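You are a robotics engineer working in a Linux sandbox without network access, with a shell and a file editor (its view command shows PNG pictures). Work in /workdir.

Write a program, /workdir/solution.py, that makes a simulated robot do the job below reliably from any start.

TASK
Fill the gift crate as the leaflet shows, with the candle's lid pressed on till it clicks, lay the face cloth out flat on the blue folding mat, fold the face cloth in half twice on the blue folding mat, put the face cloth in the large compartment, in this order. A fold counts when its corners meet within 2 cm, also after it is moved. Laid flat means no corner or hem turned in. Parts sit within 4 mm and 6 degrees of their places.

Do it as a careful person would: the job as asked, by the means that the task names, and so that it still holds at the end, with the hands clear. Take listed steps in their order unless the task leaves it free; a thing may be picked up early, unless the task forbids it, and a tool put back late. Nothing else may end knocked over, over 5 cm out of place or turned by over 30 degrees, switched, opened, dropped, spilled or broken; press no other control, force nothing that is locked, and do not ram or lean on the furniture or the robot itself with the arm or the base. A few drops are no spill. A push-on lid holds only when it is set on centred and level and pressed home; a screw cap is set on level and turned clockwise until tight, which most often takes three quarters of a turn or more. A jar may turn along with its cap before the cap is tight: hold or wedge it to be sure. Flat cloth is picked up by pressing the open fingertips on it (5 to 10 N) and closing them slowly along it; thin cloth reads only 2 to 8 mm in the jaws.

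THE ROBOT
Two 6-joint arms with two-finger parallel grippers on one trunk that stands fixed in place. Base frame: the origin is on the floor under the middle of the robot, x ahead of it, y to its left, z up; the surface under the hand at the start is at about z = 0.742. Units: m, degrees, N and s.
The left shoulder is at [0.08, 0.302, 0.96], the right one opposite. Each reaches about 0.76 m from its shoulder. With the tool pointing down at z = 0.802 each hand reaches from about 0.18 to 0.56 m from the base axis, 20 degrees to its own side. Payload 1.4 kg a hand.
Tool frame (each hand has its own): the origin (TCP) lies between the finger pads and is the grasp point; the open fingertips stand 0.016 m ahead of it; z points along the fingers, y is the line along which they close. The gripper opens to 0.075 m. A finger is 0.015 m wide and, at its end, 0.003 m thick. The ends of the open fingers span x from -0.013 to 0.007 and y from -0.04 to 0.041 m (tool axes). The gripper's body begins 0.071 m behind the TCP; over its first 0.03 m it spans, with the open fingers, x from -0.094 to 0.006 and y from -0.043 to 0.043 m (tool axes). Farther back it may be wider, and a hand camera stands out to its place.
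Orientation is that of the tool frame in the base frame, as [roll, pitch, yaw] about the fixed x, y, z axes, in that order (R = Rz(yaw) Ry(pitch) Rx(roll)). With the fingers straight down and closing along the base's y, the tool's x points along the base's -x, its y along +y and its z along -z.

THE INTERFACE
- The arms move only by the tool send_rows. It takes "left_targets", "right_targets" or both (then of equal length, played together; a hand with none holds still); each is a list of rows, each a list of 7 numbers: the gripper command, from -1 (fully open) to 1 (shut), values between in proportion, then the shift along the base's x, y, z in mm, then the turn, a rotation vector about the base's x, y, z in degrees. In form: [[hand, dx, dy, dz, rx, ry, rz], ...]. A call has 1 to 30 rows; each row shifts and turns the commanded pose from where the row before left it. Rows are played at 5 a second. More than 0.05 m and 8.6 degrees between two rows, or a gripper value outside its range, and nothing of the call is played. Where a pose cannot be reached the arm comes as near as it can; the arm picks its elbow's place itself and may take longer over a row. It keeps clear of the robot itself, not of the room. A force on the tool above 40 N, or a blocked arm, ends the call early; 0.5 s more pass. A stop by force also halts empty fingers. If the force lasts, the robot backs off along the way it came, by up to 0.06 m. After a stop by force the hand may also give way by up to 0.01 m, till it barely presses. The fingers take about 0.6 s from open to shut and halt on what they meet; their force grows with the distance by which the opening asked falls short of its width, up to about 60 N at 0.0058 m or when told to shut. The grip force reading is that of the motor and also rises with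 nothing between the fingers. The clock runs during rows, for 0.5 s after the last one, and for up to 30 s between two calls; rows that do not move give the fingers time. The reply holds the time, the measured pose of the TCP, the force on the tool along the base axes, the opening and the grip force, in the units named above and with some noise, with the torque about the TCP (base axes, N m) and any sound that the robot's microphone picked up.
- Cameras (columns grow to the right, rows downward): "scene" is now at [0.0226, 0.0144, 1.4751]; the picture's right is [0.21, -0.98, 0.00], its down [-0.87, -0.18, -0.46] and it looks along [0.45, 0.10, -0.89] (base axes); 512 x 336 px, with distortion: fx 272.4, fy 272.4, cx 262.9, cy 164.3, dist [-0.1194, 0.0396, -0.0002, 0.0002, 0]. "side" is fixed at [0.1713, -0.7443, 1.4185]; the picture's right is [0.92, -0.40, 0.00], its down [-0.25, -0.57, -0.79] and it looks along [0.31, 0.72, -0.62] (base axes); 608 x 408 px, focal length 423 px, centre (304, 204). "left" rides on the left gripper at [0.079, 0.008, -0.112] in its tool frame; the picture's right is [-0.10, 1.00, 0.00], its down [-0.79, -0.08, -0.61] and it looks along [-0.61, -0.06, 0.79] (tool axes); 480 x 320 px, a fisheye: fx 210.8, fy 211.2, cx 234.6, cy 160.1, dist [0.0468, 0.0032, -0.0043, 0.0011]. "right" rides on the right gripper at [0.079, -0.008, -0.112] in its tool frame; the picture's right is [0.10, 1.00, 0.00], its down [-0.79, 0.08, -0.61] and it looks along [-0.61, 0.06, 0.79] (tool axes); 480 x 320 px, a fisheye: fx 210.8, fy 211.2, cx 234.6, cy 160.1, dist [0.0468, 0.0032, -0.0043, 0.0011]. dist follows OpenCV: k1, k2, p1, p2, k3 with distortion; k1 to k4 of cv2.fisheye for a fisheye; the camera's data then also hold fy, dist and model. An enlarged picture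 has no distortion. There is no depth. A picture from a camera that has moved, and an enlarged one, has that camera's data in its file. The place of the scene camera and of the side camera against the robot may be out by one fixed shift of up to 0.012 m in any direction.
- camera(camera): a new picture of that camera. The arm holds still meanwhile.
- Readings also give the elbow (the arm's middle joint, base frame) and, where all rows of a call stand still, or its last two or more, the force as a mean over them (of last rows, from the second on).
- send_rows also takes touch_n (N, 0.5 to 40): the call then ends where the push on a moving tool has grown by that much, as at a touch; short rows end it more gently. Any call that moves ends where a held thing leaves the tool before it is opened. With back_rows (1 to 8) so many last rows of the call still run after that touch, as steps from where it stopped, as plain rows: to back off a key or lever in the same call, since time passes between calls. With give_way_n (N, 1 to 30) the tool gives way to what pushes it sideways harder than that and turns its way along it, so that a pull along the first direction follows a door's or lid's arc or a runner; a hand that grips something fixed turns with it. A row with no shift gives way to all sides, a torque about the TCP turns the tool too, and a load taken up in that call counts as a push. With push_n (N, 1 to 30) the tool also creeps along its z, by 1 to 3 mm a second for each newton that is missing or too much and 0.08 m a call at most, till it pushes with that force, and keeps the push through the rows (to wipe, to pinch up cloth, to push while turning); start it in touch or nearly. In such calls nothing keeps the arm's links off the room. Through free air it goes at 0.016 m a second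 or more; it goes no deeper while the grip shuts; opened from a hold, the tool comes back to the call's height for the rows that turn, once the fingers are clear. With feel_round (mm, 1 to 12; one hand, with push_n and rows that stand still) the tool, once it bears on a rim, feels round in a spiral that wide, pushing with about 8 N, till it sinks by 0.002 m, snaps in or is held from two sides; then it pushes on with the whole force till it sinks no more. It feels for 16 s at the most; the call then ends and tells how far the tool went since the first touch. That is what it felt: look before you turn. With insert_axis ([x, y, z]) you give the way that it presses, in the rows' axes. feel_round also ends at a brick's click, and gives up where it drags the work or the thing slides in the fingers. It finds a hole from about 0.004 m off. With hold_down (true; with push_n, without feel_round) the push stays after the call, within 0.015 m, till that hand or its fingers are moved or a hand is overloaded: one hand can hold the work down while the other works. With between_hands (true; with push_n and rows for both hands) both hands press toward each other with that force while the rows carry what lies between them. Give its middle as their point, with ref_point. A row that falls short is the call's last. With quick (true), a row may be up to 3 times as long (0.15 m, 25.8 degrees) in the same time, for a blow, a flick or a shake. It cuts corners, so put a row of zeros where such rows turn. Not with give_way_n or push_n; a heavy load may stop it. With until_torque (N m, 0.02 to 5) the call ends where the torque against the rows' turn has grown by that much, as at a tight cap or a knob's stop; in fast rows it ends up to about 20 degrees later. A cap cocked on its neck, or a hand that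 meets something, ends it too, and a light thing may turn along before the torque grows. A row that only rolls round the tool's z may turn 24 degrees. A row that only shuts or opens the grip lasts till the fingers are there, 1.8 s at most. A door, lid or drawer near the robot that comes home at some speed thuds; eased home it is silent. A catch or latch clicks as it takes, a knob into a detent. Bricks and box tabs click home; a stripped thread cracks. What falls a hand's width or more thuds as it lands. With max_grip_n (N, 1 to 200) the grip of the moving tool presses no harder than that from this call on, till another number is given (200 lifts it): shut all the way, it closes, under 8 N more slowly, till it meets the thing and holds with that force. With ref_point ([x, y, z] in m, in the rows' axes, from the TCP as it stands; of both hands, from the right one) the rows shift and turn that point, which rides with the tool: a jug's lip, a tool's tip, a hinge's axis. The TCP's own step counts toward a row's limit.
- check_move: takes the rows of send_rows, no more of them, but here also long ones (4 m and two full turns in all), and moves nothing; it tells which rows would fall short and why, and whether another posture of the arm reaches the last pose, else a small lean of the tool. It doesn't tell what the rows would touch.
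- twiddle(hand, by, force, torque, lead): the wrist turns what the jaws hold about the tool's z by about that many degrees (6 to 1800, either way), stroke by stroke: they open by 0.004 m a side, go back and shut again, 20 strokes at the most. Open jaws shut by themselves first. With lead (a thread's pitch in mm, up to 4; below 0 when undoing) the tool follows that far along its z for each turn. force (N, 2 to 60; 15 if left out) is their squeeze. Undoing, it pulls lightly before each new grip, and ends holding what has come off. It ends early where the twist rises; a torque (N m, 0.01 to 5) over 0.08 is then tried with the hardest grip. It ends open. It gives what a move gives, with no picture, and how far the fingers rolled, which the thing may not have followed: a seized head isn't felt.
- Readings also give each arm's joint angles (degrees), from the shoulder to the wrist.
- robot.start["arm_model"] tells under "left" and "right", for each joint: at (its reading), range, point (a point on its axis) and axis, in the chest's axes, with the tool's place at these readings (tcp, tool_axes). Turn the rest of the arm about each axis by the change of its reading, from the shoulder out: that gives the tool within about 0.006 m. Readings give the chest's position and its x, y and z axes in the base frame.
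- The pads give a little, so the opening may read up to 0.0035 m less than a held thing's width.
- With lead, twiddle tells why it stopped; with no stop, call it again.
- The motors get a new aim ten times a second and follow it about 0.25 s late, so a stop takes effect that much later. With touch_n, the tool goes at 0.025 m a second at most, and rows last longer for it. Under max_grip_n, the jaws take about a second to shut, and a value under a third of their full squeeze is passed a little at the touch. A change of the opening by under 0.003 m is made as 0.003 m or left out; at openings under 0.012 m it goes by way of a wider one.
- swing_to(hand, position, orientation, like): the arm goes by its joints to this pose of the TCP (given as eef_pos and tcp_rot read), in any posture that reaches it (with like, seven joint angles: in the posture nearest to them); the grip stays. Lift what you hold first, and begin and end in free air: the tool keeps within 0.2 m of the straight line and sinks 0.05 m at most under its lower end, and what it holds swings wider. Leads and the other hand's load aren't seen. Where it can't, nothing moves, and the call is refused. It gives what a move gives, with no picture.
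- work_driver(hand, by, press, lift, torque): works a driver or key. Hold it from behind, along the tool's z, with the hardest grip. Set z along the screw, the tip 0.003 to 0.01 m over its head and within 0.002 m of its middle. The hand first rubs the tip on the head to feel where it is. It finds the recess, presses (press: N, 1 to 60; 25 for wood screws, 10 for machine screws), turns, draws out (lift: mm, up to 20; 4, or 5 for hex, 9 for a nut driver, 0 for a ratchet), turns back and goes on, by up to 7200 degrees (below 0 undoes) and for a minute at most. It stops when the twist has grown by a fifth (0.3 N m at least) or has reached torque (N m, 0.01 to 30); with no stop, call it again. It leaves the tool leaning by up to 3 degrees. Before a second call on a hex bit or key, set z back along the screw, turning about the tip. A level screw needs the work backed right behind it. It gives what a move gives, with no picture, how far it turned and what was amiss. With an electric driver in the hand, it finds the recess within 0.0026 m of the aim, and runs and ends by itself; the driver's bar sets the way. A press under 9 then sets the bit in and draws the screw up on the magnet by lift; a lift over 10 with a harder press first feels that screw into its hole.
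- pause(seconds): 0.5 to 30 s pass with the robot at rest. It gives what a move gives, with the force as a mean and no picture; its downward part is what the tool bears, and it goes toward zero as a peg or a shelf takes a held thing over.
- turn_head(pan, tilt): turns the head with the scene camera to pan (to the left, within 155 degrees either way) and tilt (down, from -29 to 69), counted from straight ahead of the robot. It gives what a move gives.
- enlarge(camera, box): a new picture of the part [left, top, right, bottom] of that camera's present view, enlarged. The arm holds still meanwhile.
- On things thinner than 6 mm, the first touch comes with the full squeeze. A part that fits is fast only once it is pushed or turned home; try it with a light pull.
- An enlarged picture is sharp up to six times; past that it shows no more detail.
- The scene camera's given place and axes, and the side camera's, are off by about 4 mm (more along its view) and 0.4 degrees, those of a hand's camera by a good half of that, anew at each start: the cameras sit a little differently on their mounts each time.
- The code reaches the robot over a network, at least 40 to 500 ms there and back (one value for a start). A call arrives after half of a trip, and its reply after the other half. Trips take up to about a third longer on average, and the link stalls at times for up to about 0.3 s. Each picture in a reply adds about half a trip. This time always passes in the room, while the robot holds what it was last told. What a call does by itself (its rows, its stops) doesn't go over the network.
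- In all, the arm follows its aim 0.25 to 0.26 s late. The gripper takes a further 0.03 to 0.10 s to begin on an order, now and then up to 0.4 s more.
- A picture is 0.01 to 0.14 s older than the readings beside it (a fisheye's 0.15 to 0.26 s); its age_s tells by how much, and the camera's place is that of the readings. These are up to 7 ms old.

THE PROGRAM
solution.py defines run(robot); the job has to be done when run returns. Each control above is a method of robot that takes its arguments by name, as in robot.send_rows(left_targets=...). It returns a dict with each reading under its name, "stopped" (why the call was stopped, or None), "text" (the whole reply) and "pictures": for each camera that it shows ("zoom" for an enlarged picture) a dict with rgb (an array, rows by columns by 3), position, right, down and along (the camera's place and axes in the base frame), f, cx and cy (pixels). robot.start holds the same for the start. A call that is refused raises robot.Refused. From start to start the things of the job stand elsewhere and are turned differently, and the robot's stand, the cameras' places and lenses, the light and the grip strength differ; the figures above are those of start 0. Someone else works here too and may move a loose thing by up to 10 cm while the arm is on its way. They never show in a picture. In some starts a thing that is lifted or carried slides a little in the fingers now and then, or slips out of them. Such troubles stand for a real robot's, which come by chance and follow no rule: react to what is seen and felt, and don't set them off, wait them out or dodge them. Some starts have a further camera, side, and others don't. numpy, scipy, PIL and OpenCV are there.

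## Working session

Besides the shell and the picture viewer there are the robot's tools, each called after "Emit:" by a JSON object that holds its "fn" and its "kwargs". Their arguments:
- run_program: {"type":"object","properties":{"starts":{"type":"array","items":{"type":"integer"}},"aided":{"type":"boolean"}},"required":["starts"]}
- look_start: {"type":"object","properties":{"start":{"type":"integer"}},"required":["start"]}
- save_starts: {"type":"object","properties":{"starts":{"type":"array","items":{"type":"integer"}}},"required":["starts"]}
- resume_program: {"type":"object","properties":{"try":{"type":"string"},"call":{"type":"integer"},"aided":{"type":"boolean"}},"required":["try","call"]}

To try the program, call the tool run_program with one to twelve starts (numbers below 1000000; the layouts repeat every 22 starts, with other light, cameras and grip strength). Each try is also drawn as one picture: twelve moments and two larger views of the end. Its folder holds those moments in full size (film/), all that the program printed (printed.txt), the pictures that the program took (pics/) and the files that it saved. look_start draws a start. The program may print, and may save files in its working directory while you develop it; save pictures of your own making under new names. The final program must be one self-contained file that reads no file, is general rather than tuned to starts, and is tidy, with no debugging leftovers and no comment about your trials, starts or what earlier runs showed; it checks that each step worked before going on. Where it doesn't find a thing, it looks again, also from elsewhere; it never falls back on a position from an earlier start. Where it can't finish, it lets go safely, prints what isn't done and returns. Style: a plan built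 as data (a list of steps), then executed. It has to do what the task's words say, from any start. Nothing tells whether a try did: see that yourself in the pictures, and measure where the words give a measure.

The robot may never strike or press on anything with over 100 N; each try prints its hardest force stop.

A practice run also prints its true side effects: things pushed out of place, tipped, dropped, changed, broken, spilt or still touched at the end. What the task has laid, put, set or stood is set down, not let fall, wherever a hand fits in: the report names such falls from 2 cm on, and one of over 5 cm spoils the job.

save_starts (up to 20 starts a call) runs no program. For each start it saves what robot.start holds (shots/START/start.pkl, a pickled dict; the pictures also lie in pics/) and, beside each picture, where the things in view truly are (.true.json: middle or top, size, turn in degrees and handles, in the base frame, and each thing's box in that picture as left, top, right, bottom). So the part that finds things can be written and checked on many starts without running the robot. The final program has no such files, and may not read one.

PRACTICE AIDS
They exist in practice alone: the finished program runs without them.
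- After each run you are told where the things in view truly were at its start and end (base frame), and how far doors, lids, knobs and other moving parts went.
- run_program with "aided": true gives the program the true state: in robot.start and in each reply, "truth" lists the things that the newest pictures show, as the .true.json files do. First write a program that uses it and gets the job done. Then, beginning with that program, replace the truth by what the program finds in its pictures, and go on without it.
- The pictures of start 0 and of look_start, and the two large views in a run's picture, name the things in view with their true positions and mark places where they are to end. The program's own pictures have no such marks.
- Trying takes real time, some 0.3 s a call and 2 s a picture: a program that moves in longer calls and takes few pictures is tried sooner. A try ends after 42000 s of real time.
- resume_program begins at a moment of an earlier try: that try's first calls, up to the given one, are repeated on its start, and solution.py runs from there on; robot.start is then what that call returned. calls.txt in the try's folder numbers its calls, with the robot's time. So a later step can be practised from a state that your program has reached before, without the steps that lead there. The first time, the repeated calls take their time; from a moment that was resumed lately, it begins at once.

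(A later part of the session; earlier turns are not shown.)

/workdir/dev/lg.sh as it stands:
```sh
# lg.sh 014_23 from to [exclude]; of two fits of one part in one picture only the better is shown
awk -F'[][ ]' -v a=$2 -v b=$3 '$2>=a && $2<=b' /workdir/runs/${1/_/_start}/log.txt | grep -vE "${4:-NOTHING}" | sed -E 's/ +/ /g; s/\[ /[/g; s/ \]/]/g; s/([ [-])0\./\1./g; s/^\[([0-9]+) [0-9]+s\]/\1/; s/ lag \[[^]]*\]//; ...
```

```bash
cd /workdir; sed -n '1,/^class Station/p' src/e_plan.py | head -260; bash dev/lg.sh 035_453 38 64 | cut -c1-200
```

```text
# ---------------------------------------------------------------- planning

TIP = np.array([0.003, 0.0, 0.0145])
TRUNK_X, TRUNK_Z = 0.168, 0.9

# sections of a finger in the tool's axes, in millimetres: z, front x, back x, thickness
FINGER = ((14.5, 6, -3, 2.5), (9, 7, -8.5, 4), (4, 7, -13, 5), (-3, 7, -20, 6), (-11, 7, -27, 8),
          (-20, 9, -36, 11), (-30, 11, -46, 17), (-40, 14, -60, 24), (-55, 18, -88, 31))


def hand_balls(hand):
    """Balls that cover the shut hand: their centres, their radii, and how they move as the jaws open."""
    balls = [(x, side * thick / 2, z, thick / 2, side / 2) for z, front, back, thick in FINGER
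             for x in np.linspace(back + thick / 2.5, front - thick / 2.5, 5) for side in (-1, 1)]
    balls += [(-44 + 40 * np.cos(angle), 38 * np.sin(angle), -81, 10, 0) for angle in np.arange(14) * np.pi / 7]
    balls += [(-44, 0, z, 34, 0) for z in (-105, -145, -185)] + [(x, 0, -126, 9, 0) for x in (10, 35, 60)]
    balls += [(84, y - 8 * SIDE[hand], -124, 15, 0) for y in (-7, 7)]
    balls = np.array(balls, float)
    centres = balls[:, :3] / 1000
    return centres, balls[:, 3] / 1000 + 0.025 * np.maximum(norm(centres) - 0.03, 0), balls[:, 4:] * EY


HAND_BALLS = {hand: hand_balls(hand) for hand in HANDS}


def gaps_to(things, points, radii):
    """How far each ball is from the nearest of the things, up to 0.03."""
    radii = np.broadcast_to(radii, points.shape[:-1])
    gaps = np.full(radii.shape, 0.03)
    for thing in things:
        near = (np.abs(thing.pose.local(points) - thing.middle) - thing.half).max(-1) < radii + 0.03
        gaps[near] = np.minimum(gaps[near], thing.distance(points[near]) - radii[near])
    return gaps


def hand_clearance(arm, poses, widths, things):
    """For each tool pose, the least gap of the fingers to the things, and of the rest of the hand also to table and trunk."""
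    centres, radii, opens = HAND_BALLS[arm.hand]
    points = poses(centres + np.reshape(widths, (-1, 1, 1)) * opens)
    gaps, ends = gaps_to(things, points, radii), centres[:, 2] > -0.025
    x, z = points[..., 0] - arm.errors[9], points[..., 2]
    room = np.minimum(z - MAT_Z, np.maximum(x - TRUNK_X, z - TRUNK_Z)) - radii
    return gaps[:, ends].min(1), np.minimum(gaps, room)[:, ~ends].min(1)


def awkwardness(arm, poses, widths, things, rise):
    """A cost for each tool pose: infinite where the arm can't hold it and rise from it, or the hand has no room."""
    margin = np.minimum(arm.margin(poses), arm.margin(poses.raised(rise)))
    costs, fine = np.full(len(margin), np.inf), margin > 0.3
    if fine.any():
        poses = poses[fine]
        fingers, body = hand_clearance(arm, poses, np.broadcast_to(widths, fine.shape)[fine], things)
        twist = np.abs(arm.chain.inverse(poses)[0] - arm.chain.limits.mean(1))[:, 4:].sum(1)
        costs[fine] = np.where((fingers > -0.001) & (body > -0.002), 0, np.inf) + 0.25 * twist ** 2 + (
            np.exp(-margin[fine, None] / (4, 16)).sum(1) * 2 + 4 * np.exp(-fingers / 0.002) + 6 * np.exp(-body / 0.006))
    return costs


def fingertips_at(point, heading, tilt, roll=0.0):
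    """The tool's pose with the fingertips at the point, set forward so that the pads bear right above it."""
    axes = attitude(heading, tilt, roll)
    return Pose(point + 0.00019 * np.clip(tilt - 21, -34, 34) * direction(heading) - axes @ TIP, axes)


@dataclass
class Hold:
    """The tool's pose and tilt in a part's frame, the width between the jaws, and how much wider they may open."""
    tool: Pose
    tilt: float
    width: float
    spare: float
    cost: float


def hold_at(point, heading, tilt, width, spare, cost):
    """A hold from lengths in millimetres."""
    return Hold(fingertips_at(np.array(point) / 1000, heading, tilt), tilt, width / 1000, spare / 1000,
                cost + ((tilt - 15) / 40) ** 2)


# where round parts may be taken: height of the fingertips, width there, and a cost for a poor grip
GRIPS = {"shower gel": ((70.5, 18.6, 0.6), (46, 28, 0), (36, 28, 0.3)),
         "lotion": ((70.5, 18.6, 0.6), (46, 28, 0), (36, 28, 0.3)),
         "lip balm": ((58, 18, 0.6), (50, 18, 0), (36, 18, 0.3)),
         "bath salts": ((53, 34, 0.8), (47, 34, 0), (34, 34, 0.3)),
         "candle": ((38, 35.2, 3), (28, 38, 0.6), (24, 38, 0)),
         "lid": ((6.5, 39.2, 1.5), (4, 39.2, 0))}

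# where shut fingertips take hold of a part to slide it over the table, how far it may be slid, and how far they bear down
HOOKS = {"crate": ([(-0.106, 0, 0.030), (-0.106, 0.075, 0.030)], 0.042, 0.0),
         "insert": ([(x / 1000, 0, 0.020) for x, radius in HOLES.values() if radius > 12], 0.12, 0.0),
         "lid": ([(x / 1000, 0, 0.013) for x in (8, 0, -8, -14)], 0.06, 0.012)}


def holds_of(part):
    """The ways to hold the part, and the turns that leave it looking the same."""
    tilts = range(-10, 71, 5)
    if part.round:
        tilts = range(-175, 181, 5) if part.pose.lean > 45 else tilts
        holds = [hold_at((0, 0, z), 0, tilt, width, 16, cost) for z, width, cost in GRIPS[part.name] for tilt in tilts]
        return holds, range(0, 360, 10)
    if part.name == "divider":
        return [hold_at((x, 0, 34), 0, tilt, 6, 22, ((x + 35) / 15) ** 2)
                for x in range(-50, 41, 15) for tilt in range(-40, 51, 10)], (0, 180)
    webs, tilts = ((-56.4, 12, 1.5), (-8, 32, 0), (46.4, 11, 1)), np.r_[0:30:5, 30:56:2.5]
    return ([hold_at((x, 0, 16), heading, tilt, width, 14, cost)
             for x, width, cost in webs for heading in (-90, 90) for tilt in tilts[tilts <= 45]]
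            + [hold_at((x, 0, 12), heading, tilt, 52, 18, (x / 70) ** 2)
               for x in range(-75, 76, 25) for heading in (0, 180) for tilt in tilts]), (0,)


@dataclass
class Carry:
    """One carry of a part: the arm, its hold, the tool's pose in the part's frame, and where the part goes."""
    arm: Arm
    hold: Hold
    grip: Pose
    place: Pose
    final: bool


class Planner:
    """Rates the ways to take and place one part among the other things. After failed tries it favours other holds."""

    def __init__(self, part, arms, things, failures=0):
        self.part, self.arms, self.things = part, arms, things
        holds, turns = holds_of(part)
        centres, radii, _ = HAND_BALLS["right"]
        self.holds = [hold for hold in holds if (part.distance(part.pose(hold.tool(centres))) > radii)[centres[:, 2] < -0.07].all()]
        self.grips = (stack([level((0, 0, 0), turn) for turn in turns] * len(self.holds))
                      @ stack([hold.tool for hold in self.holds for _ in turns]))
        self.tilts = np.array([hold.tilt for hold in self.holds])
        self.widths, self.spares, self.costs = np.repeat(
            [(hold.width, hold.spare, hold.cost / 2) for hold in self.holds], len(turns), 0).T
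        self.costs += np.clip(failures - 1, 0, 3) * (np.random.default_rng(failures).random(len(self.costs)) < 0.93)

    def rate(self, hand, pose, entries=None):
        """For each hold, the least cost and the grip that has it, with the part at the pose.

        A pose in a seat comes with the two poses from which the part enters it, with one or the other end first.
        """
        even = np.abs((pose @ self.grips).R[:, 2, 1]) < 0.12
        arm, grips, widths, costs = self.arms[hand], self.grips[even], self.widths[even], np.where(even, self.costs, np.inf)
        if entries is None:
            costs[even] += awkwardness(arm, pose @ grips, widths + self.spares[even], self.things, 0.02)
        else:
            tools = entries[np.int_(grips.R[:, 0, 0] <= 0)] @ grips
            costs[even] += (awkwardness(arm, pose @ grips, widths + 0.004, self.things, 0)
                            + awkwardness(arm, tools, widths, self.things, 0.012) + np.clip(14 - arm.margin(tools), 0, 9) / 2)
        costs = costs.reshape(len(self.holds), -1)
        return costs.min(1), self.grips[np.arange(len(costs)) * costs.shape[1] + costs.argmin(1)]

    def cost_to_take(self, pose):
        return min(self.rate(hand, pose)[0].min() for hand in HANDS)

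    def carry(self, goal, entries, tilts, stages):
        """The first carry on the cheapest way to the goal, or None.

        The part may be retaken at the stages; its last hold should be tilted within the given span.
        """
        poses = [self.part.pose] + stages
        rated = [{hand: self.rate(hand, pose) for hand in HANDS} for pose in poses]
        seat = self.rate("right", goal, entries)
        seat[0][:] += 2 * np.abs(self.tilts - np.clip(self.tilts, *tilts))
        best = [(np.inf, None)] * len(poses)
        for i in list(range(len(poses))) * 2 + [0]:
            ends = [(hand, poses[j], rated[j][hand], best[j][0] + 2)
                    for j in range(1, len(poses)) for hand in HANDS if j != i]
            for hand, pose, (costs, grips), onward in [("right", goal, seat, 0.0)] + ends:
                totals = rated[i][hand][0] + costs + onward
                k = totals.argmin()
                if totals[k] < best[i][0]:
                    grip = rated[i][hand][1][k]
                    place = pose @ grips[k] @ grip.inv()
                    best[i] = totals[k], Carry(self.arms[hand], self.holds[k], grip, place, pose is goal)
        return best[0][1]


def trail(part, hook, shift):
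    """The poses that the part slides through when its hook is drawn by the shift. Wedged in a hole, it turns little."""
    pose, inertia = part.pose, (part.half[0] ** 2 + part.half[1] ** 2) * (1.5 if part.holes else 0.25)
    for _ in range(12):
        lever = at_height(pose(hook) - pose.p, 0) * (not part.round)
        turn = np.cross(lever, shift / 12) / (inertia + lever @ lever)
        pose = Pose(pose.p + shift / 12 + lever - rotation(turn) @ lever, rotation(turn) @ pose.R)
        yield pose


def plan_slide(part, arms, things, cost_at, gain):
    """The arm, first tool pose, shift and end of a slide that lowers cost_at by at least the gain, or None."""
    hooks, farthest, down = HOOKS.get(part.name, ([], 0, 0))
    arm = min(arms.values(), key=lambda arm: norm(part.pose.p - arm.chain.base))
    room = min(0.006, gaps_to(things, part.pose(part.hull), 0).min() - 0.001)
    best, least = None, cost_at(part.pose) - gain
    for hook in hooks if least > 2 else []:
        out = bearing(part.pose(hook) - arm.chain.base)
        tools = stack([fingertips_at(part.pose(hook), out, tilt, roll)
                       for tilt in np.arange(0, 76, 2.5) for roll in (-110, -90, -65, -45, 0, 45, 65, 90, 110)])
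        first = awkwardness(arm, tools, 0, things, 0.03)
        tools, first = tools[first < np.inf], first[first < np.inf]
        ways = [way for way in map(direction, range(90, 271, 18))
                if part.name != "crate" or way @ unit(at_height(part.pose(hook) - part.pose.p, 0)) > 0.92]
        for way in ways if len(first) else []:
            for step, pose in enumerate(trail(part, hook, farthest * way), 1):
                if gaps_to(things, pose(part.hull), 0).min() < room:
                    break
                if step % 3 == 0:
                    shift = way * farthest * step / 12
                    costs = first + sum(awkwardness(arm, tools.shifted(shift * s - down / 2 * UP), 0, things, 0) for s in (0.5, 1))
                    total = costs.min() / 6 + step / 12 + cost_at(pose)
                    if total < least:
                        best, least = (arm, tools[costs.argmin()], shift, pose), total
        if best and part.round:
            break
    return best


def plan_drag(part, arms, things, spot):
    """The arm, the width of its jaws, the tool's pose and the shift that take the part by its middle nearer to the spot, or None."""
    middle, hull = part.pose(part.middle), part.pose(part.hull)
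    room = min(0.006, gaps_to(things, hull, 0).min() - 0.001)
    shifts = [length * direction(angle) for length in (0.04, 0.08, 0.12) for angle in range(0, 360, 30)]
    shifts = [shift for shift in shifts if norm(middle + shift - spot) < norm(middle - spot)
              and gaps_to(things, hull + np.linspace(0 * shift, shift, 9)[:, None], 0).min() > room]
    best, least = None, np.inf
    for arm, width in product(arms.values(), np.linspace(2 * part.half[0] + 0.012, FULL_OPENING, 3)):
        axes = np.array([attitude(bearing(middle - arm.chain.base) + turn, tilt, roll)
                         for turn in (-30, 0, 30) for tilt in range(0, 66, 5) for roll in range(-120, 121, 15)])
        tips = middle + 0.004 * axes[:, :, 2]
        tools = Pose(tips - axes @ TIP, axes)[tips[:, 2] - np.abs(axes[:, 2, 1]) * width / 2 > MAT_Z]
        skew = np.abs(tools.R[:, :, 1] @ part.pose.R[:, 2])
        first = awkwardness(arm, tools, width, things + [part], 0.03) + 8 * skew * np.sqrt(1 - skew ** 2 + 1e-9)
        tools, first = tools[np.argsort(first)[:12]], np.sort(first)[:12]
        for shift in shifts if (first < np.inf).any() else []:
            costs = first + 30 * norm(middle + shift - spot)
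            costs += sum(awkwardness(arm, tools.shifted(shift * s), width, things, 0.03) for s in (0.5, 1)) / 4
            if costs.min() < least:
                best, least = (arm, width, tools[costs.argmin()], shift), costs.min()
    return best


@dataclass
class Station:
38 r z .7876 off [-1.4 -.7 .3] [ .3 -.1] F [-2 2 5] o .0052
38 LET_GO
39 grip {'right': (0.0212, .0211, .0)}
40 r z .8189 off [2.2 1.5 -.7] [.3 -.5 ] F [ - -1] o .0211
40 PICK divider right hd 120 tilt -30 -> hd 90 tilt -30 tip [-41.5  34] w .006 final True
41 travel r [.43 -.092 .824] m 23.2 o .0272
42 divider q .71 [-3.7 - -.1] .5° err [-2.1 1.3 -.1] yaw -.3 lean .6/0
43 r z .7868 off [-.4 .6 -.7] [.1 -.3 ] F [- - 1] o .0272
44 grip {'right': (0.0, .0052, 36.3)}
44 SEAT
45 ! send_rows stopped in row 9 (right hand): the held thing left the tool; the commanded pose is now the measured one []
45 PRINT divider: a hand was stopped on its way: stopped in row 9 (right hand): the held thing left the tool; the commanded pose i
45 FREE_HANDS
47 grip {'right': (0.012, .012, .1)}
49 FIND crate
51 crate q .93 [.2 -.2 -.2] .0° err [.8 -.8 -1.5] yaw .4 lean .0/0
51 HOOKERR TypeError("instrument.<locals>.<lambda>() got an unexpected keyword argument 'mistrust'")
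52 divider q .28 [20.6 -11.6 .9] .1° err [93.4 -211.9 26.4] yaw -24.5 lean .0/90
58 spot divider q .70 err [2 -.4 -2.4] yaw .0 lean 90.0/90
59 divider q .62 [-.5 .4 .6] .1° err [1.5  -1.8] yaw -.1 lean 90.0/90
59 spot divider q .50 err [13 -24.8 -2.2] yaw -.1 lean 90.0/90
60 divider q .45 [2 -3.9 -.2] .0° err [15 -28.7 -2.3] yaw -.1 lean 90.0/90
60 spot divider q .72 err [-268.8 205.2 -1.9] yaw -25.0 lean 90.0/90
61 divider q .61 [1 - ] .1° err [-267.8 205.2 -1.8] yaw -25.0 lean 90.0/90
61 spot divider q .90 err [2.1 -.3 -2.4] yaw .1 lean 90.0/90
62 divider q .62 [-.6 .4 .6] .1° err [1.5 .1 -1.8] yaw -.1 lean 90.0/90
62 spot divider q .89 err [2 - -2.4] yaw .1 lean 90.0/90
63 divider q .62 [-.5 .1 .6] .1° err [1.5 .1 -1.8] yaw -.1 lean 90.0/90
63 PRINT divider: there is no way to take the divider as it lies
63 FREE_HANDS
64 FIND crate
```

```bash
cd /workdir && sed -n '1,175p' src/c_parts.py
```

```text
# ---------------------------------------------------------------- the parts

@dataclass
class Solid:
    """A box or an upright cylinder in its part's frame."""
    centre: np.ndarray
    half: np.ndarray
    round: bool

    def distance(self, points):
        off = np.abs(points - self.centre)
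        off = np.stack([norm(off[..., :2]), off[..., 2]], -1) - self.half[1:] if self.round else off - self.half
        return norm(np.maximum(off, 0)) + np.minimum(off.max(-1), 0)

    def blocks(self, points, ends):
        """Whether the lines from the points to their ends pass through it."""
        start, step, half = points - self.centre, ends - points + 1e-12, self.half - 0.0004
        enter, leave = np.sort([(-half - start) / step, (half - start) / step], 0)
        if self.round:
            speed = norm(step[:, :2])
            nearest = -dot(start[:, :2], step[:, :2]) / speed ** 2
            miss = norm(start[:, :2] + nearest[:, None] * step[:, :2])
            within = np.sqrt(np.maximum(half[0] ** 2 - miss ** 2, 0)) / speed
            enter[:, 0], leave[:, 0] = nearest - within, nearest + within
        return np.maximum(enter.max(1), 0) < np.minimum(leave.min(1), 1)

    def rim(self, end, spacing, ease=0.0):
        """Points round its top (end = 1) or bottom (end = -1), each with the edge's direction."""
        if self.round:
            angle = np.linspace(0, 2 * np.pi, int(2 * np.pi * self.half[0] / spacing) + 4, endpoint=False)
            out = np.c_[np.cos(angle), np.sin(angle), 0 * angle]
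            return np.c_[self.centre + (out + end * UP) * (self.half - ease), np.cross(UP, out)]
        return np.concatenate([self.line((sign * out + end * UP) * self.half, along, spacing)
                               for out, along in ((EX, EY), (EY, EX)) for sign in (-1, 1)])

    def line(self, middle, along, spacing):
        count = int(2 * (self.half @ along) / spacing) + 6
        shares = (np.arange(count)[:, None] + 0.5) * 2 / count - 1
        return np.c_[self.centre + middle + shares * along * self.half, np.tile(along, (count, 1))]

    def sides(self, eye, spacing):
        """Points on its upright edges, or on the outline of its round wall as the eye sees it."""
        if self.round:
            toward = at_height(eye - self.centre, 0)
            angle = np.degrees(np.arccos(min(self.half[0] / norm(toward), 1)))
            middles = [direction(bearing(toward) + sign * angle) for sign in (-1, 1)]
        else:
            middles = [a * EX + b * EY for a in (-1, 1) for b in (-1, 1)]
        return np.concatenate([self.line(middle * self.half, UP, spacing) for middle in middles])


def box(x, y, z, is_round=False):
    """A solid from its spans in millimetres; a single number is a half width."""
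    low, high = np.transpose([span if np.ndim(span) else (-span, span) for span in (x, y, z)]) / 1000
    return Solid((low + high) / 2, np.abs(high - low) / 2, is_round)


def cylinder(radius, z, x=0.0):
    return box((x - radius, x + radius), radius, z, True)


def rings(radius, *heights):
    """Solids whose top edges are the borders of a label or a cap."""
    return [cylinder(radius, (0, z)) for z in heights]


@dataclass(eq=False)
class Part:
    """A rigid thing. Its frame stands at the middle of its foot.

    `drawn` are the solids whose edges show in pictures, `rims` those of which only the top edge shows.
    """
    name: str
    colour: str
    solids: list
    drawn: list = None
    rims: list = ()
    holes: list = ()
    pose: Pose = None
    seated_in: "Part" = None

    def __post_init__(self):
        self.drawn = self.drawn or self.solids
        self.round = self.solids[0].round
        self.half = np.max([solid.centre + solid.half for solid in self.solids], 0) * (1, 1, 0.5)
        self.height = 2 * self.half[2]
        self.middle = UP * self.half[2]
        self.hull = np.concatenate([solid.rim(end, 0.008) for solid in self.drawn for end in (-1, 1)])[:, :3]

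    def distance(self, points):
        local = self.pose.local(points)
        return np.max([np.min([solid.distance(local) for solid in self.solids], 0)]
                      + [-hole.distance(local) for hole in self.holes], 0)

    def resting(self, spot, turn):
        """Its pose when it rests on the spot, turned so."""
        return Pose(spot - at_height(turn @ self.middle, (self.hull @ turn[2]).min()), turn)

    def shows_yaw(self, pose):
        return not self.round or abs(pose.R[2, 2]) < 0.9

    def blocks(self, pose, points, ends):
        points, ends = pose.local(points), pose.local(ends)
        return np.any([solid.blocks(points, ends) for solid in self.solids], 0)

    def edges(self, pose, eye, others=(), shift=0.0):
        """Points on the edges that the eye sees, and their directions. The other things are taken to be off by the shift."""
        spacing = norm(self.half) / 30
        ease = 0.0003 * self.round
        outline = np.concatenate([solid.rim(end, spacing, ease) for solid in self.drawn for end in (-1, 1)]
                                 + [solid.sides(pose.local(eye), spacing) for solid in self.drawn])
        if self.round:
            points = pose(outline[:, :3])
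            outline = outline[~self.blocks(pose, points, 2 * points - eye)]
        edges = np.concatenate([outline] + [solid.rim(1, spacing) for solid in self.rims])
        points = pose(edges[:, :3])
        hidden = self.blocks(pose, points, eye)
        for other in others:
            hidden |= other.blocks(other.pose.shifted(shift), points, eye)
        return points[~hidden], edges[~hidden, 3:] @ pose.R.T


HOLDER_FLOOR = 0.005
CRATE_FLOOR = 0.006
COMPARTMENT = np.array([-0.034, 0, 0])

# for each item: its hole's place along the insert, and the hole's radius, in millimetres
HOLES = {"shower gel": (-74.2, 14.8), "lotion": (-38.6, 14.8), "lip balm": (-8.0, 9.8),
         "bath salts": (25.6, 17.8), "candle": (69.2, 19.8)}


def make_parts():
    bottle = [cylinder(14, (0, 60)), cylinder(9.3, (68, 82))]
    shoulder = [cylinder(13.9, (50, 64)), cylinder(11.5, (60, 69))]
    candle = [cylinder(19, (0, 36))]
    walls = [solid for s in (-1, 1) for solid in (
        box((s * 131, s * 137), 102, (0, 46)), box(137, (s * 96, s * 102), (0, 46)),
        box((58.5, 62.5), (s * 91, s * 97), (0, 46)), box((69.5, 73.5), (s * 91, s * 97), (0, 46)))]
    return {part.name: part for part in (
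        Part("crate", "wood", walls + [box(137, 102, (0, 6))], [box(137, 102, (0, 46))], [box(131, 96, (6, 46))]),
        Part("divider", "white", [box(95, 3, (0, 52))]),
        Part("insert", "cork", [box(94.5, 26, (0, 26))],
             rims=[cylinder(radius, (12, 26), x) for x, radius in HOLES.values()],
             holes=[cylinder(radius, (12, 60), x) for x, radius in HOLES.values()]),
        Part("shower gel", "blue", bottle + shoulder, bottle, rings(14, 21.5, 45.7)),
        Part("lotion", "green", bottle + shoulder, bottle, rings(14, 21.5, 45.7)),
        Part("lip balm", "orange", [cylinder(9, (0, 68))], rims=rings(9, 19.3, 41.5, 49.5)),
        Part("bath salts", "purple", [cylinder(17, (0, 62))], rims=rings(17, 20.1, 42, 49.8)),
        Part("candle", "gold", candle + [cylinder(17.6, (30, 44))], candle, [cylinder(16.4, (40, 44))]),
        Part("lid", "gold", [cylinder(19.6, (0, 12.7))]))}


# ---------------------------------------------------------------- finding parts in pictures

@dataclass
class Sighting:
    """A fitted pose, the share of the part's visible edge points that bear it out, and how many there are."""
    pose: Pose
    quality: float
    points: int


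def best_of(sightings):
    """The sighting that has the most evidence for it."""
    return max(filter(None, sightings), key=lambda sighting: (sighting.quality - 0.45) * sighting.points, default=None)


def doubt(across, height, lean, yaw):
    """Covariance of a shift in millimetres and a turn in degrees about a part's middle, in the room's axes."""
    return np.diag(np.r_[np.array([across, across, height]) / 1000, np.radians([lean, lean, yaw])] ** 2 + 1e-12)


def displaced(part, pose, twist):
```

View /workdir/runs/035_start453/film.png

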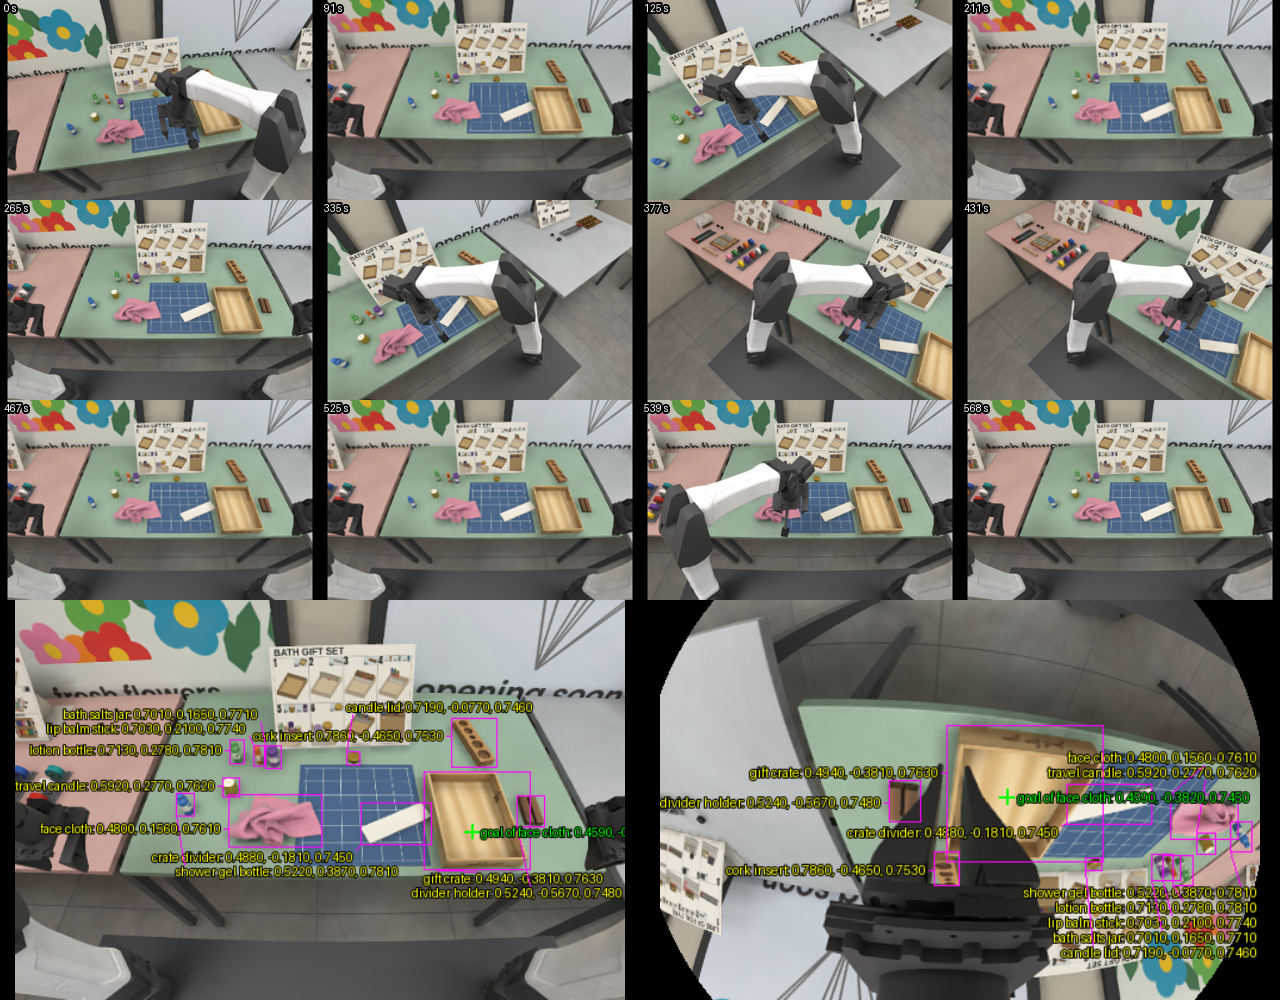

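```bash
cd /workdir && sed -n '175,$p' src/c_parts.py; cat src/f_bench.py
```

```text
def displaced(part, pose, twist):
    middle, turn = pose(part.middle), rotation(twist[3:])
    return Pose(turn @ (pose.p - middle) + middle + twist[:3], turn @ pose.R)


def edge_profiles(view, part, guess, twist, others, spread):
    """Searches across each visible edge of the part.

    Gives how a twist moves the edges, in pixels, and for every offset searched the way to the nearest edge seen.
    """
    pose = displaced(part, guess, twist)
    points, along = part.edges(pose, view.pose.p, others, twist[:3] * bool(part.seated_in))
    pixels = view.project(points)
    keep = view.contains(pixels, 4) & ~view.lookup(view.fingers, pixels)
    points, along, pixels = points[keep], along[keep], pixels[keep]
    if len(points) < 20:
        return None, None
    tangent = unit(view.project(points + 1e-4 * along) - pixels)
    normal = tangent[:, ::-1] * (1, -1)
    per_shift = np.stack([dot(view.project(points + 1e-5 * e) - pixels, normal) / 1e-5 for e in np.eye(3)], 1)
    slope = np.c_[per_shift, np.cross(points - pose(part.middle), per_shift)]
    reach = int(min(3 * norm(slope @ spread).max(), 90)) + 5
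    offsets = np.arange(-reach - 1, reach + 2)
    grid = (pixels[:, None] + offsets[:, None] * normal[:, None]).astype(np.float32)
    right, down = (cv2.remap(image, grid[..., 0], grid[..., 1], cv2.INTER_LINEAR) for image in view.gradients)
    strength, sideways = (norm(right * d[:, :1, None] + down * d[:, 1:, None]) for d in (normal, tangent))
    before, here, after = strength[:, :-2], strength[:, 1:-1], strength[:, 2:]
    peak = ((here > before) & (here >= after) & (here > view.grain) & (here > 2 * sideways[:, 1:-1])
            & (here > 0.45 * ndimage.maximum_filter1d(here, 9)))
    places = offsets[1:-1] + (after - before) / (2 * np.maximum(2 * here - before - after, 1e-9))
    below = np.maximum.accumulate(np.where(peak, places, -1e3), 1) - offsets[1:-1]
    above = np.minimum.accumulate(np.where(peak, places, 1e3)[:, ::-1], 1)[:, ::-1] - offsets[1:-1]
    return slope, np.where(np.abs(below) < np.abs(above), below, above)


def best_twist(slope, gaps, spread):
    """Random search, coarse to fine, for the twist that brings most edges onto edges in the picture."""
    random = np.random.default_rng(0)
    rows = thin_out(np.arange(len(gaps)), 140)
    moves, reach, misses = (slope @ spread)[rows], gaps.shape[1] // 2, np.abs(gaps)
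    best = np.zeros((1, 6))
    for size in (1.2, 0.5, 0.25, 0.12, 0.06):
        tries = np.r_[best, best[random.integers(len(best), size=900)] + size * random.normal(size=(900, 6))]
        at = np.clip(np.rint(tries @ moves.T).astype(int) + reach, 0, 2 * reach)
        tolerance = max(1.5, size * reach / 7)
        cost = np.minimum(misses[rows, at] / tolerance, 1).mean(1) + 0.004 * dot(tries, tries)
        best = tries[np.argsort(cost)[:15]]
    return spread @ best[0]


def track(view, part, guess, uncertainty, others=()):
    """Fits the part's edges to the picture, starting from a guess with that covariance."""
    spread, twist = np.linalg.cholesky(uncertainty), np.zeros(6)
    others = [other for other in others if other is not part and other.pose is not None]
    for share, tolerance in ((1, 0), (0.3, 0), (0, 3.0), (0, 2.0), (0, 1.5), (0, 1.5)):
        slope, gaps = edge_profiles(view, part, guess, twist, others, spread * share)
        if slope is None:
            return Sighting(guess, 0.0, len(part.hull))
        if share:
            twist = twist + best_twist(slope, gaps, spread * share)
            continue
        gap = gaps[:, gaps.shape[1] // 2]
        blur = np.maximum(1, 0.00025 * norm(slope[:, :3]))
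        weighted = slope.T * np.maximum(1 - (gap / (1.5 * tolerance * blur)) ** 2, 0) ** 2 / (1.5 * blur) ** 2
        prior = np.linalg.inv(uncertainty)
        twist = twist + np.linalg.solve(weighted @ slope + prior, weighted @ gap - prior @ twist)
    return Sighting(displaced(part, guess, twist), (np.abs(gap) < 1.3 * blur).sum() / (len(gap) + 10), len(gap))


# colours that may be mistaken for one another
LOOKALIKES = {"cork": ("wood",), "orange": ("wood", "cork"), "gold": ("wood", "cork", "gold"), "white": ("wood", "white")}


def silhouette(view, points):
    mask = np.zeros(view.rgb.shape[:2], np.uint8)
    return cv2.fillConvexPoly(mask, cv2.convexHull(np.rint(view.project(points)).astype(np.int32)), 1) > 0


def resting_poses(part, fallen):
    """The ways in which the part may stand or lie on the table, with its middle over the origin."""
    if fallen:
        return [part.resting(UP * TABLE_Z, about(UP, yaw) @ about(EX, 90)) for yaw in range(0, 360, 12 if part.round else 8)]
    yaws = {"crate": range(-30, 31, 5), "divider": range(-90, 90, 6), "insert": range(-90, 90, 9)}
    return [level(UP * (TABLE_Z + HOLDER_FLOOR * (part.name == "divider")), yaw) for yaw in yaws.get(part.name, [0])]


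def half_turns(part, pose, upright):
    """The pose, and the other poses that give the part about the same outline."""
    axes = {"crate": [], "divider": [], "lid": [], "insert": [UP, EX, EY]}.get(part.name, [EY])
    poses = [pose] + [displaced(part, pose, np.r_[0, 0, 0, np.pi * pose.R @ axis]) for axis in axes]
    return [pose for pose in poses if pose.lean < 45 or not upright]


def rough_poses(view, part, others, fallen):
    """Poses at which the part's outline fits a patch of its colour, best first."""
    mask = view.mask(part.colour) & ~view.mask("table")
    for other in others:
        if other is not part and other.pose is not None and other.colour in LOOKALIKES.get(part.colour, ()):
            mask &= ~silhouette(view, other.pose(other.hull))
    count, labels, stats, centres = cv2.connectedComponentsWithStats(grow(mask, 5).astype(np.uint8))
    found = []
    for blob in 1 + np.argsort(-stats[1:, 4])[:12]:
        for rest in resting_poses(part, fallen):
            middle = rest(part.middle)
            spot = view.on_plane(centres[blob], middle[2])
            outline = view.project(rest(part.hull) + spot - middle) - centres[blob]
            outline = cv2.convexHull(np.rint(outline).astype(np.int32))
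            area, size = cv2.contourArea(outline), np.abs(outline).max() + 6
            if norm(spot[:2]) > 1.05 or area < 12 or stats[blob, 4] < 0.15 * area:
                break
            inside = cv2.fillConvexPoly(np.zeros((2 * size + 1,) * 2, np.uint8), outline + size, 1) > 0
            ring = grow(inside, 11) & ~inside
            kernel = (inside / inside.sum() - ring / ring.sum()).astype(np.float32)
            left, top, width, height = stats[blob, :4]
            window = np.pad(mask, size)[top:top + height + 2 * size, left:left + width + 2 * size]
            _, score, _, at = cv2.minMaxLoc(cv2.matchTemplate(window.astype(np.float32), kernel, cv2.TM_CCORR))
            if score > 0.2:
                found.append((score, rest.shifted(view.on_plane(np.add(at, (left, top)), middle[2]) - middle)))
    poses = []
    for _, pose in sorted(found, key=lambda item: -item[0]):
        if all(norm(pose(part.middle) - other(part.middle)) > 0.02 or abs(wrap(pose.angle_to(other), 180)) > 20 for other in poses):
            poses.append(pose)
    return poses[:3]


def spot(view, part, others, upright):
    """The best sighting of the part anywhere in the picture, upright or any way up; or None."""
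    poses = rough_poses(view, part, others, False) + ([] if upright else rough_poses(view, part, others, True))
    sightings = [track(view, part, pose, doubt(6, 1, 0, 5 * part.shows_yaw(pose)), others)
                 for rough in poses for pose in half_turns(part, rough, upright)]
    sightings = [sighting for sighting in sightings if view.contains(view.project(sighting.pose(part.hull))).mean() > 0.85]
    for twin in (other for other in others if other.colour == part.colour and other is not part):
        sightings = [sighting for sighting in sightings if np.median(twin.distance(sighting.pose(part.hull))) > 0.015]
    return best_of(sightings)


# ---------------------------------------------------------------- the workplace

PARKED = {hand: Pose((0.26, 0.50 * SIDE[hand], 0.95), attitude(0, 10)) for hand in HANDS}
HEAD_TILT = 54
SURE, LIKELY = 0.68, 0.5

# hand poses for calibration: offset from the mat's middle (y toward the hand's side), inward heading, tilt
CALIBRATION = (((-0.02, 0.16, 0.14), 40, 10), ((0.06, 0.16, 0.12), 0, 25), ((0.11, 0.16, 0.12), 35, 35),
               ((0.0, 0.15, 0.12), 95, 15), ((-0.07, 0.15, 0.12), 40, 25))


class Bench:
    """Knows what stands where on the table, and takes the hands about among it."""

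    def __init__(self, robot):
        self.rig = Rig(robot)
        self.arms = self.rig.arms
        self.parts = make_parts()
        self.fixtures = {"trunk": Part("trunk", "", [box((0, 160), 420, (700, 970))], pose=Pose()),
                         "holder": Part("holder", "", [box(45, 25, (0, 17))]),
                         "leaflet": Part("leaflet", "white", [box(3, 210, (0, 300))]),
                         "heap": Part("heap", "cloth", [cylinder(90, (0, 35)), cylinder(60, (0, 55))])}
        self.mat = None

    def things(self, *but):
        return [thing for thing in (*self.parts.values(), *self.fixtures.values())
                if thing.pose is not None and thing not in but]

    def find_mat(self):
        """Finds the mat and fixes the head camera's seat by its grid. Returns points of bare table."""
        rig = self.rig
        rig.move(PARKED)
        table = CHART[100:350:10, 80:620:10].reshape(-1, 3) + TABLE_Z * UP
        for pan in (0, 15, -15):
            whole = rig.turn_head(pan, HEAD_TILT)
            rig.balance("scene", whole, table)
            rough = rough_mat(whole)
            if rough is None:
                continue
            view = rig.look("scene", rough([(x, y, 0) for x in (-0.18, 0.18) for y in (-0.19, 0.19)]))
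            camera = locate_camera(view, rough, 0.015, 1.5)
            if camera is not None:
                seen = view.reported @ camera.inv() @ rough
                self.mat = level(view.on_plane(view.project(seen.p), MAT_Z), seen.yaw)
                rig.head_seat = view.reported.inv() @ self.mat @ rough.inv() @ camera
                self.note_fixtures(rig.place_camera("scene", whole))
                return table[whole.lookup(shrink(whole.mask("table"), 5), whole.project(table))]
        raise Failed("the folding mat is not to be seen")

    def note_fixtures(self, view):
        foot = leaflet_foot(view, self.mat)
        self.fixtures["leaflet"].pose = foot and foot @ Pose(R=about(EY, 15))
        cloth = CHART[largest_blob(shrink(chart_of(view, view.mask("cloth"), TABLE_Z + 0.02), 5))]
        self.fixtures["heap"].pose = level(at_height(cloth.mean(0), TABLE_Z)) if len(cloth) else None

    def calibrate(self):
        """Ties the head camera and both arms to the mat's grid."""
        table = self.find_mat()
        for index, (offset, heading, tilt) in enumerate(CALIBRATION * 2):
            poses = {}
            for hand, arm in self.arms.items():
                pose = Pose(self.mat(np.multiply(offset, (1, SIDE[hand], 1 + index // 5 * 0.3))),
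                            attitude(-heading * SIDE[hand], tilt))
                nearer = stack([pose.shifted(-0.01 * step * EX) for step in range(20)])
                poses[hand] = nearer[np.argmax(arm.margin(nearer) > 5)]
            self.rig.move(poses, ease=4)
            for hand, arm in self.arms.items():
                view = self.rig.look(hand)
                if index == 0:
                    self.rig.balance(hand, view, table)
                camera = locate_camera(view, self.mat)
                if camera is not None:
                    arm.learn(camera)
            if index >= 4 and all(len(arm.sightings) >= 4 for arm in self.arms.values()):
                return
        raise Failed("the hand cameras can't make out the mat's grid")

    def travel(self, targets, widths=None, ease=0):
        """Takes the hands over everything to their targets; a hand with no target is parked."""
        paths = {}
        for hand, arm in self.arms.items():
            target = targets.get(hand, PARKED[hand])
            if hand in targets or norm(target.p - arm.aim.p) > 0.01:
                paths[hand] = plan_way(arm, target, self.things(arm.load))
        stopped = paths and self.rig.move(paths, ease=ease, widths=widths)
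        if stopped:
            raise Failed(f"a hand was stopped on its way: {stopped}")

    def hover(self, arm, pose, width=None):
        """Takes the hand to the pose and lets it come to rest there."""
        self.travel({arm.hand: pose}, {arm.hand: arm.width if width is None else width}, ease=4)
        self.rig.come_to_rest(arm)

    def settle(self, part, pose):
        """Notes the part's pose; what is seated in it goes along."""
        for other in self.parts.values():
            if other.seated_in is part:
                self.settle(other, pose @ part.pose.inv() @ other.pose)
        part.pose = pose

    def close_look(self, part, poses, leeway=None):
        """The best sighting of the part near one of the poses in an enlarged picture from the head."""
        view = self.rig.look("scene", poses[0](part.hull), 0.035)
        leeway = doubt(5, 1, 0, 4 * part.shows_yaw(poses[0])) if leeway is None else leeway
        return best_of(track(view, part, pose, leeway, self.things()) for pose in poses)

    def accept(self, part, sighting, least=LIKELY):
        """Notes where the part is if the sighting is good enough; returns whether it is."""
        good = sighting is not None and sighting.quality > least
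        if good:
            self.settle(part, sighting.pose)
        return good

    def tiles(self, x=0.12):
        return [self.rig.look("scene", self.mat([(x, y + 0.2, 0), (x, y - 0.2, 0), (x + 0.24, y, 0.03), (x - 0.27, y, 0)]))
                for y in (0.38, 0, -0.38)]

    def outlooks(self):
        """Sets of pictures of the table: from the head, from the head turned to each side, and from the hands."""
        self.travel({})
        yield self.tiles() + self.tiles(-0.08)
        yield [self.rig.look("scene")]
        for hand, side in SIDE.items():
            self.travel({hand: Pose((0.36, 0.05 * side, 0.95), attitude(0, 20))})
            self.rig.turn_head(35 * side, HEAD_TILT)
            views = [self.rig.look("scene", (x, 0.58 * side, TABLE_Z), 0.16) for x in (0.35, 0.65)]
            self.rig.turn_head(0, HEAD_TILT)
            yield views
        for heading in (-25, 25):
            self.travel({hand: Pose((0.5, 0.3 * side, 0.93), attitude(heading * side, 10)) for hand, side in SIDE.items()})
            views = [self.rig.look(hand) for hand in HANDS]
            self.travel({})
            yield views

    def find(self, part, *guesses, mistrust=0.0):
        """Looks for the part where it was, then at the guesses and all over the table, any way up. Mistrust makes it look longer."""
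        self.travel({})
        best = part.pose and self.close_look(part, [part.pose])
        if self.accept(part, best, SURE + mistrust):
            return
        best = best_of([best] + [self.close_look(part, [pose]) for pose in guesses])
        for views in self.outlooks():
            rough = filter(None, (spot(view, part, self.things(), upright=part.name == "crate") for view in views))
            best = best_of([best] + [self.close_look(part, half_turns(part, s.pose, False)) for s in rough if s.quality > 0.4])
            if self.accept(part, best, 0.6 + mistrust):
                return
        if not self.accept(part, best):
            raise Failed(f"the {part.name} is not to be seen")

    def survey(self):
        """Brings the poses of the crate and the loose parts up to date, as far as they show from the head."""
        self.travel({})
        views = self.tiles()
        loose = [part for part in self.parts.values() if not part.seated_in]
        # a part that stands behind another shows more surely once the other is known
        for _ in range(2):
            loose = [part for part in loose
                     if not self.accept(part, best_of(spot(view, part, self.things(), upright=True) for view in views), SURE)]
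        for part in loose:
            if part.pose is None:
                self.find(part)
        divider = self.parts["divider"]
        if not divider.seated_in:
            self.fixtures["holder"].pose = divider.pose.at_height(TABLE_Z)
```

```bash
cd /workdir && grep -h -E 'PRINT [a-z ]+: .*(left the tool|slipped out)' runs/0[1-3]*/log.txt | sed -E 's/.*PRINT ([a-z ]+):.*/\1/' | sort | uniq -c; grep -l 'HOME divider' runs/0[1-3]*/log.txt | wc -l; cat dev/job.py dev/instr.py | cut -c1-260
```

```text
     10 bath salts
      4 candle
      3 divider
      8 face cloth
     11 insert
      2 lip balm
      4 lotion
      1 shower gel
90
from instr import *
S=load(); globals().update({k:v for k,v in S.__dict__.items() if not k.startswith('__')})
START=int(os.getcwd().split('start')[-1]) if 'start' in os.getcwd() else 0
class Quit(BaseException): pass
def save_state(rec,b,extra=None):
    r=b.rig.robot; b.rig.robot=None
    pickle.dump((b,extra,rec.truth,rec.n),open('state_%d.pkl'%rec.n,'wb')); b.rig.robot=r; rec.log('CHECKPOINT',rec.n)
def begin(rec,seconds=1e9,troubles=99):
    ctx={}; w=instrument(S,rec,ctx); t0=rec.clock; n=[0]
    def pr(*a):
        rec.log('PRINT',*a); n[0]+=1
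        if n[0]>troubles: raise Quit
    S.print=pr
    def guard(*a,**k):
        if rec.clock-t0>seconds: raise Quit
    w(S.Rig,'call',pre=guard)
    if rec.start['clock']>1:
        b,extra=restore(rec); del b.robot; b.rig.robot=rec
    else: b=S.Bench(rec)
    ctx['bench']=b; rec.wrap=w; return b
def trial(fn):
    def f(rec):
        try: fn(rec)
        except Quit: rec.log('QUIT')
    return guarded(f)
ORDER=('divider','insert','lip balm','lotion','shower gel','candle','bath salts','lid')
"""dev logging by monkeypatching"""
from rig import *
NAMES={'crate':'gift crate','divider':'crate divider','insert':'cork insert','shower gel':'shower gel bottle','lotion':'lotion bottle','lip balm':'lip balm stick','bath salts':'bath salts jar','candle':'travel candle','lid':'candle lid'}
def instrument(S,rec,ctx):
    log=rec.log; S.print=lambda *a:log('PRINT',*a); tf=open('tracks.pkl','wb')
    mm=lambda v:(np.asarray(v)*1000).round(1)
    def verr(part,pose):
        t=rec.truth.get(NAMES[part.name]); b=ctx.get('bench')
        if t is None or b is None: return ''
        off=np.array(rec.truth['blue folding mat']['top']); p=b.mat.local(pose(part.middle))+off
        y='' if part.round else ' yaw %.1f'%S.wrap(pose.yaw-b.mat.yaw-t['yaw']-90*(part.name=='crate'),180)
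        return 'err %s%s lean %.1f/%s'%(mm(p-t['centre']),y,pose.lean,t['tilt'])
    tr=S.track
    def track(view,part,guess,unc,others=()):
        s=tr(view,part,guess,unc,others)
        if not ctx.get('quiet'):
            log('   track',part.name,'q %.2f'%s.quality,'moved',mm(s.pose(part.middle)-guess(part.middle)),'%.1f°'%guess.angle_to(s.pose),verr(part,s.pose))
            pickle.dump(dict(n=getattr(view,'n',None),cam=getattr(view,'cam',None),gains=getattr(view,'g',1),view=(view.pose.p,view.pose.R),part=part.name,guess=(guess.p,guess.R),unc=unc,pose=(s.pose.p,s.pose.R),q=s.quality,others={o.name:(o.pose.p,o.pose.R) f
        return s
    S.track=track
    sp=S.spot
    def spot(view,part,others,upright):
        ctx['quiet']=1; s=sp(view,part,others,upright); ctx['quiet']=0
        if s and s.quality>.4: log('   spot',part.name,'q %.2f'%s.quality,verr(part,s.pose))
        return s
    S.spot=spot
    def safe(hook,*a,**k):
        try: hook and hook(*a,**k)
        except Exception as e: log('HOOKERR',repr(e))
    def wrapm(cls,name,pre=None,post=None):
        f=getattr(cls,name)
        def g(self,*a,**k):
            safe(pre,self,*a,**k)
            r=f(self,*a,**k)
            safe(post,r,self,*a,**k)
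            return r
        setattr(cls,name,g)
    def tag(v,self,camera,*a,**k): v.n=rec.n; v.cam=camera; v.g=self.gains[camera]
    wrapm(S.Rig,'look',post=tag)
    def st(r,self,arm,pose,*a,**k):
        pose=pose[-1] if isinstance(pose,list) else pose
        log('   guide',arm.hand[0],'z %.4f off'%pose.p[2],mm(arm.pose.p-pose.p),np.degrees(S.rotvec(arm.pose.R@pose.R.T)).round(1),'F',arm.force.round(),'o',arm.opening)
    wrapm(S.Rig,'guide',post=st)
    wrapm(S.Rig,'grip',post=lambda r,self,w,*a,**k:log('   grip',{h:(round(float(x),4),self.arms[h].opening,self.reply.get(h+'_grasp_force')) for h,x in w.items()}))
    def lag(r,self,t,*a,**k):
        for h in t: a=self.arms[h]; log('   travel',h[0],t[h].p.round(3),'m %.1f'%a.margin(t[h]),'lag',np.degrees(a.chain.inverse(a.command)[0]-a.chain.inverse(a.reading)[0]).round(2),'o',a.opening)
    wrapm(S.Bench,'travel',post=lag)
    def att(T): return 'hd %.0f tilt %.0f'%(S.bearing(np.cross(T.R[:,1],S.UP)),np.degrees(np.arctan2(-T.R[2,0],-T.R[2,2])))
    wrapm(S.Packer,'pick',pre=lambda self,part,c:log(' PICK',part.name,c.arm.hand,att(part.pose@c.grip),'->',att(c.place@c.grip),'tip',mm(c.hold.tool(S.TIP)),'w',c.hold.width,'final',c.final))
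    for n in('seat','set_down','free_hands','let_go','press'): wrapm(S.Packer,n,pre=lambda *a,n=n,**k:log(' '+n.upper()))
    def rel(r,self,arm,place,lee,host=None):
        if host: o=self.goal(arm.load).inv()@arm.load.pose; log('   rel',mm(self.goal(arm.load).R@o.p),'lean %.1f'%o.lean,'' if arm.load.round else 'yaw %.1f'%S.wrap(o.yaw,180))
    wrapm(S.Packer,'sight',post=rel)
    wrapm(S.Rig,'come_to_rest',pre=lambda self,a:print(a.hand[0],*a.sense,*np.degrees(a.lag).round(3),*np.degrees(a.sense*a.friction).round(3),*mm(a.pose.p-a.aim.p),file=open('lags.txt','a')))
    wrapm(S.Bench,'find',pre=lambda self,p,*a:log(' FIND',p.name))
    wrapm(S.Packer,'pack',pre=lambda self,n:log('PACK',n),post=lambda r,self,n:log('HOME',n,mm((self.goal(self.parts[n]).inv()@self.parts[n].pose).p),{k:v for k,v in rec.truth.get(NAMES[n],{}).items() if k not in('name','size','box')}))
    ps=S.plan_slide
    def plan_slide(part,*a):
        r=ps(part,*a)
        if r: log(' SLIDE',part.name,r[0].hand,mm(part.pose.local(r[1](S.TIP))),r[1].R[:,2].round(2),mm(r[2]),'to',r[3].p.round(3),round(r[3].yaw))
        return r
    S.plan_slide=plan_slide
    return wrapm
```

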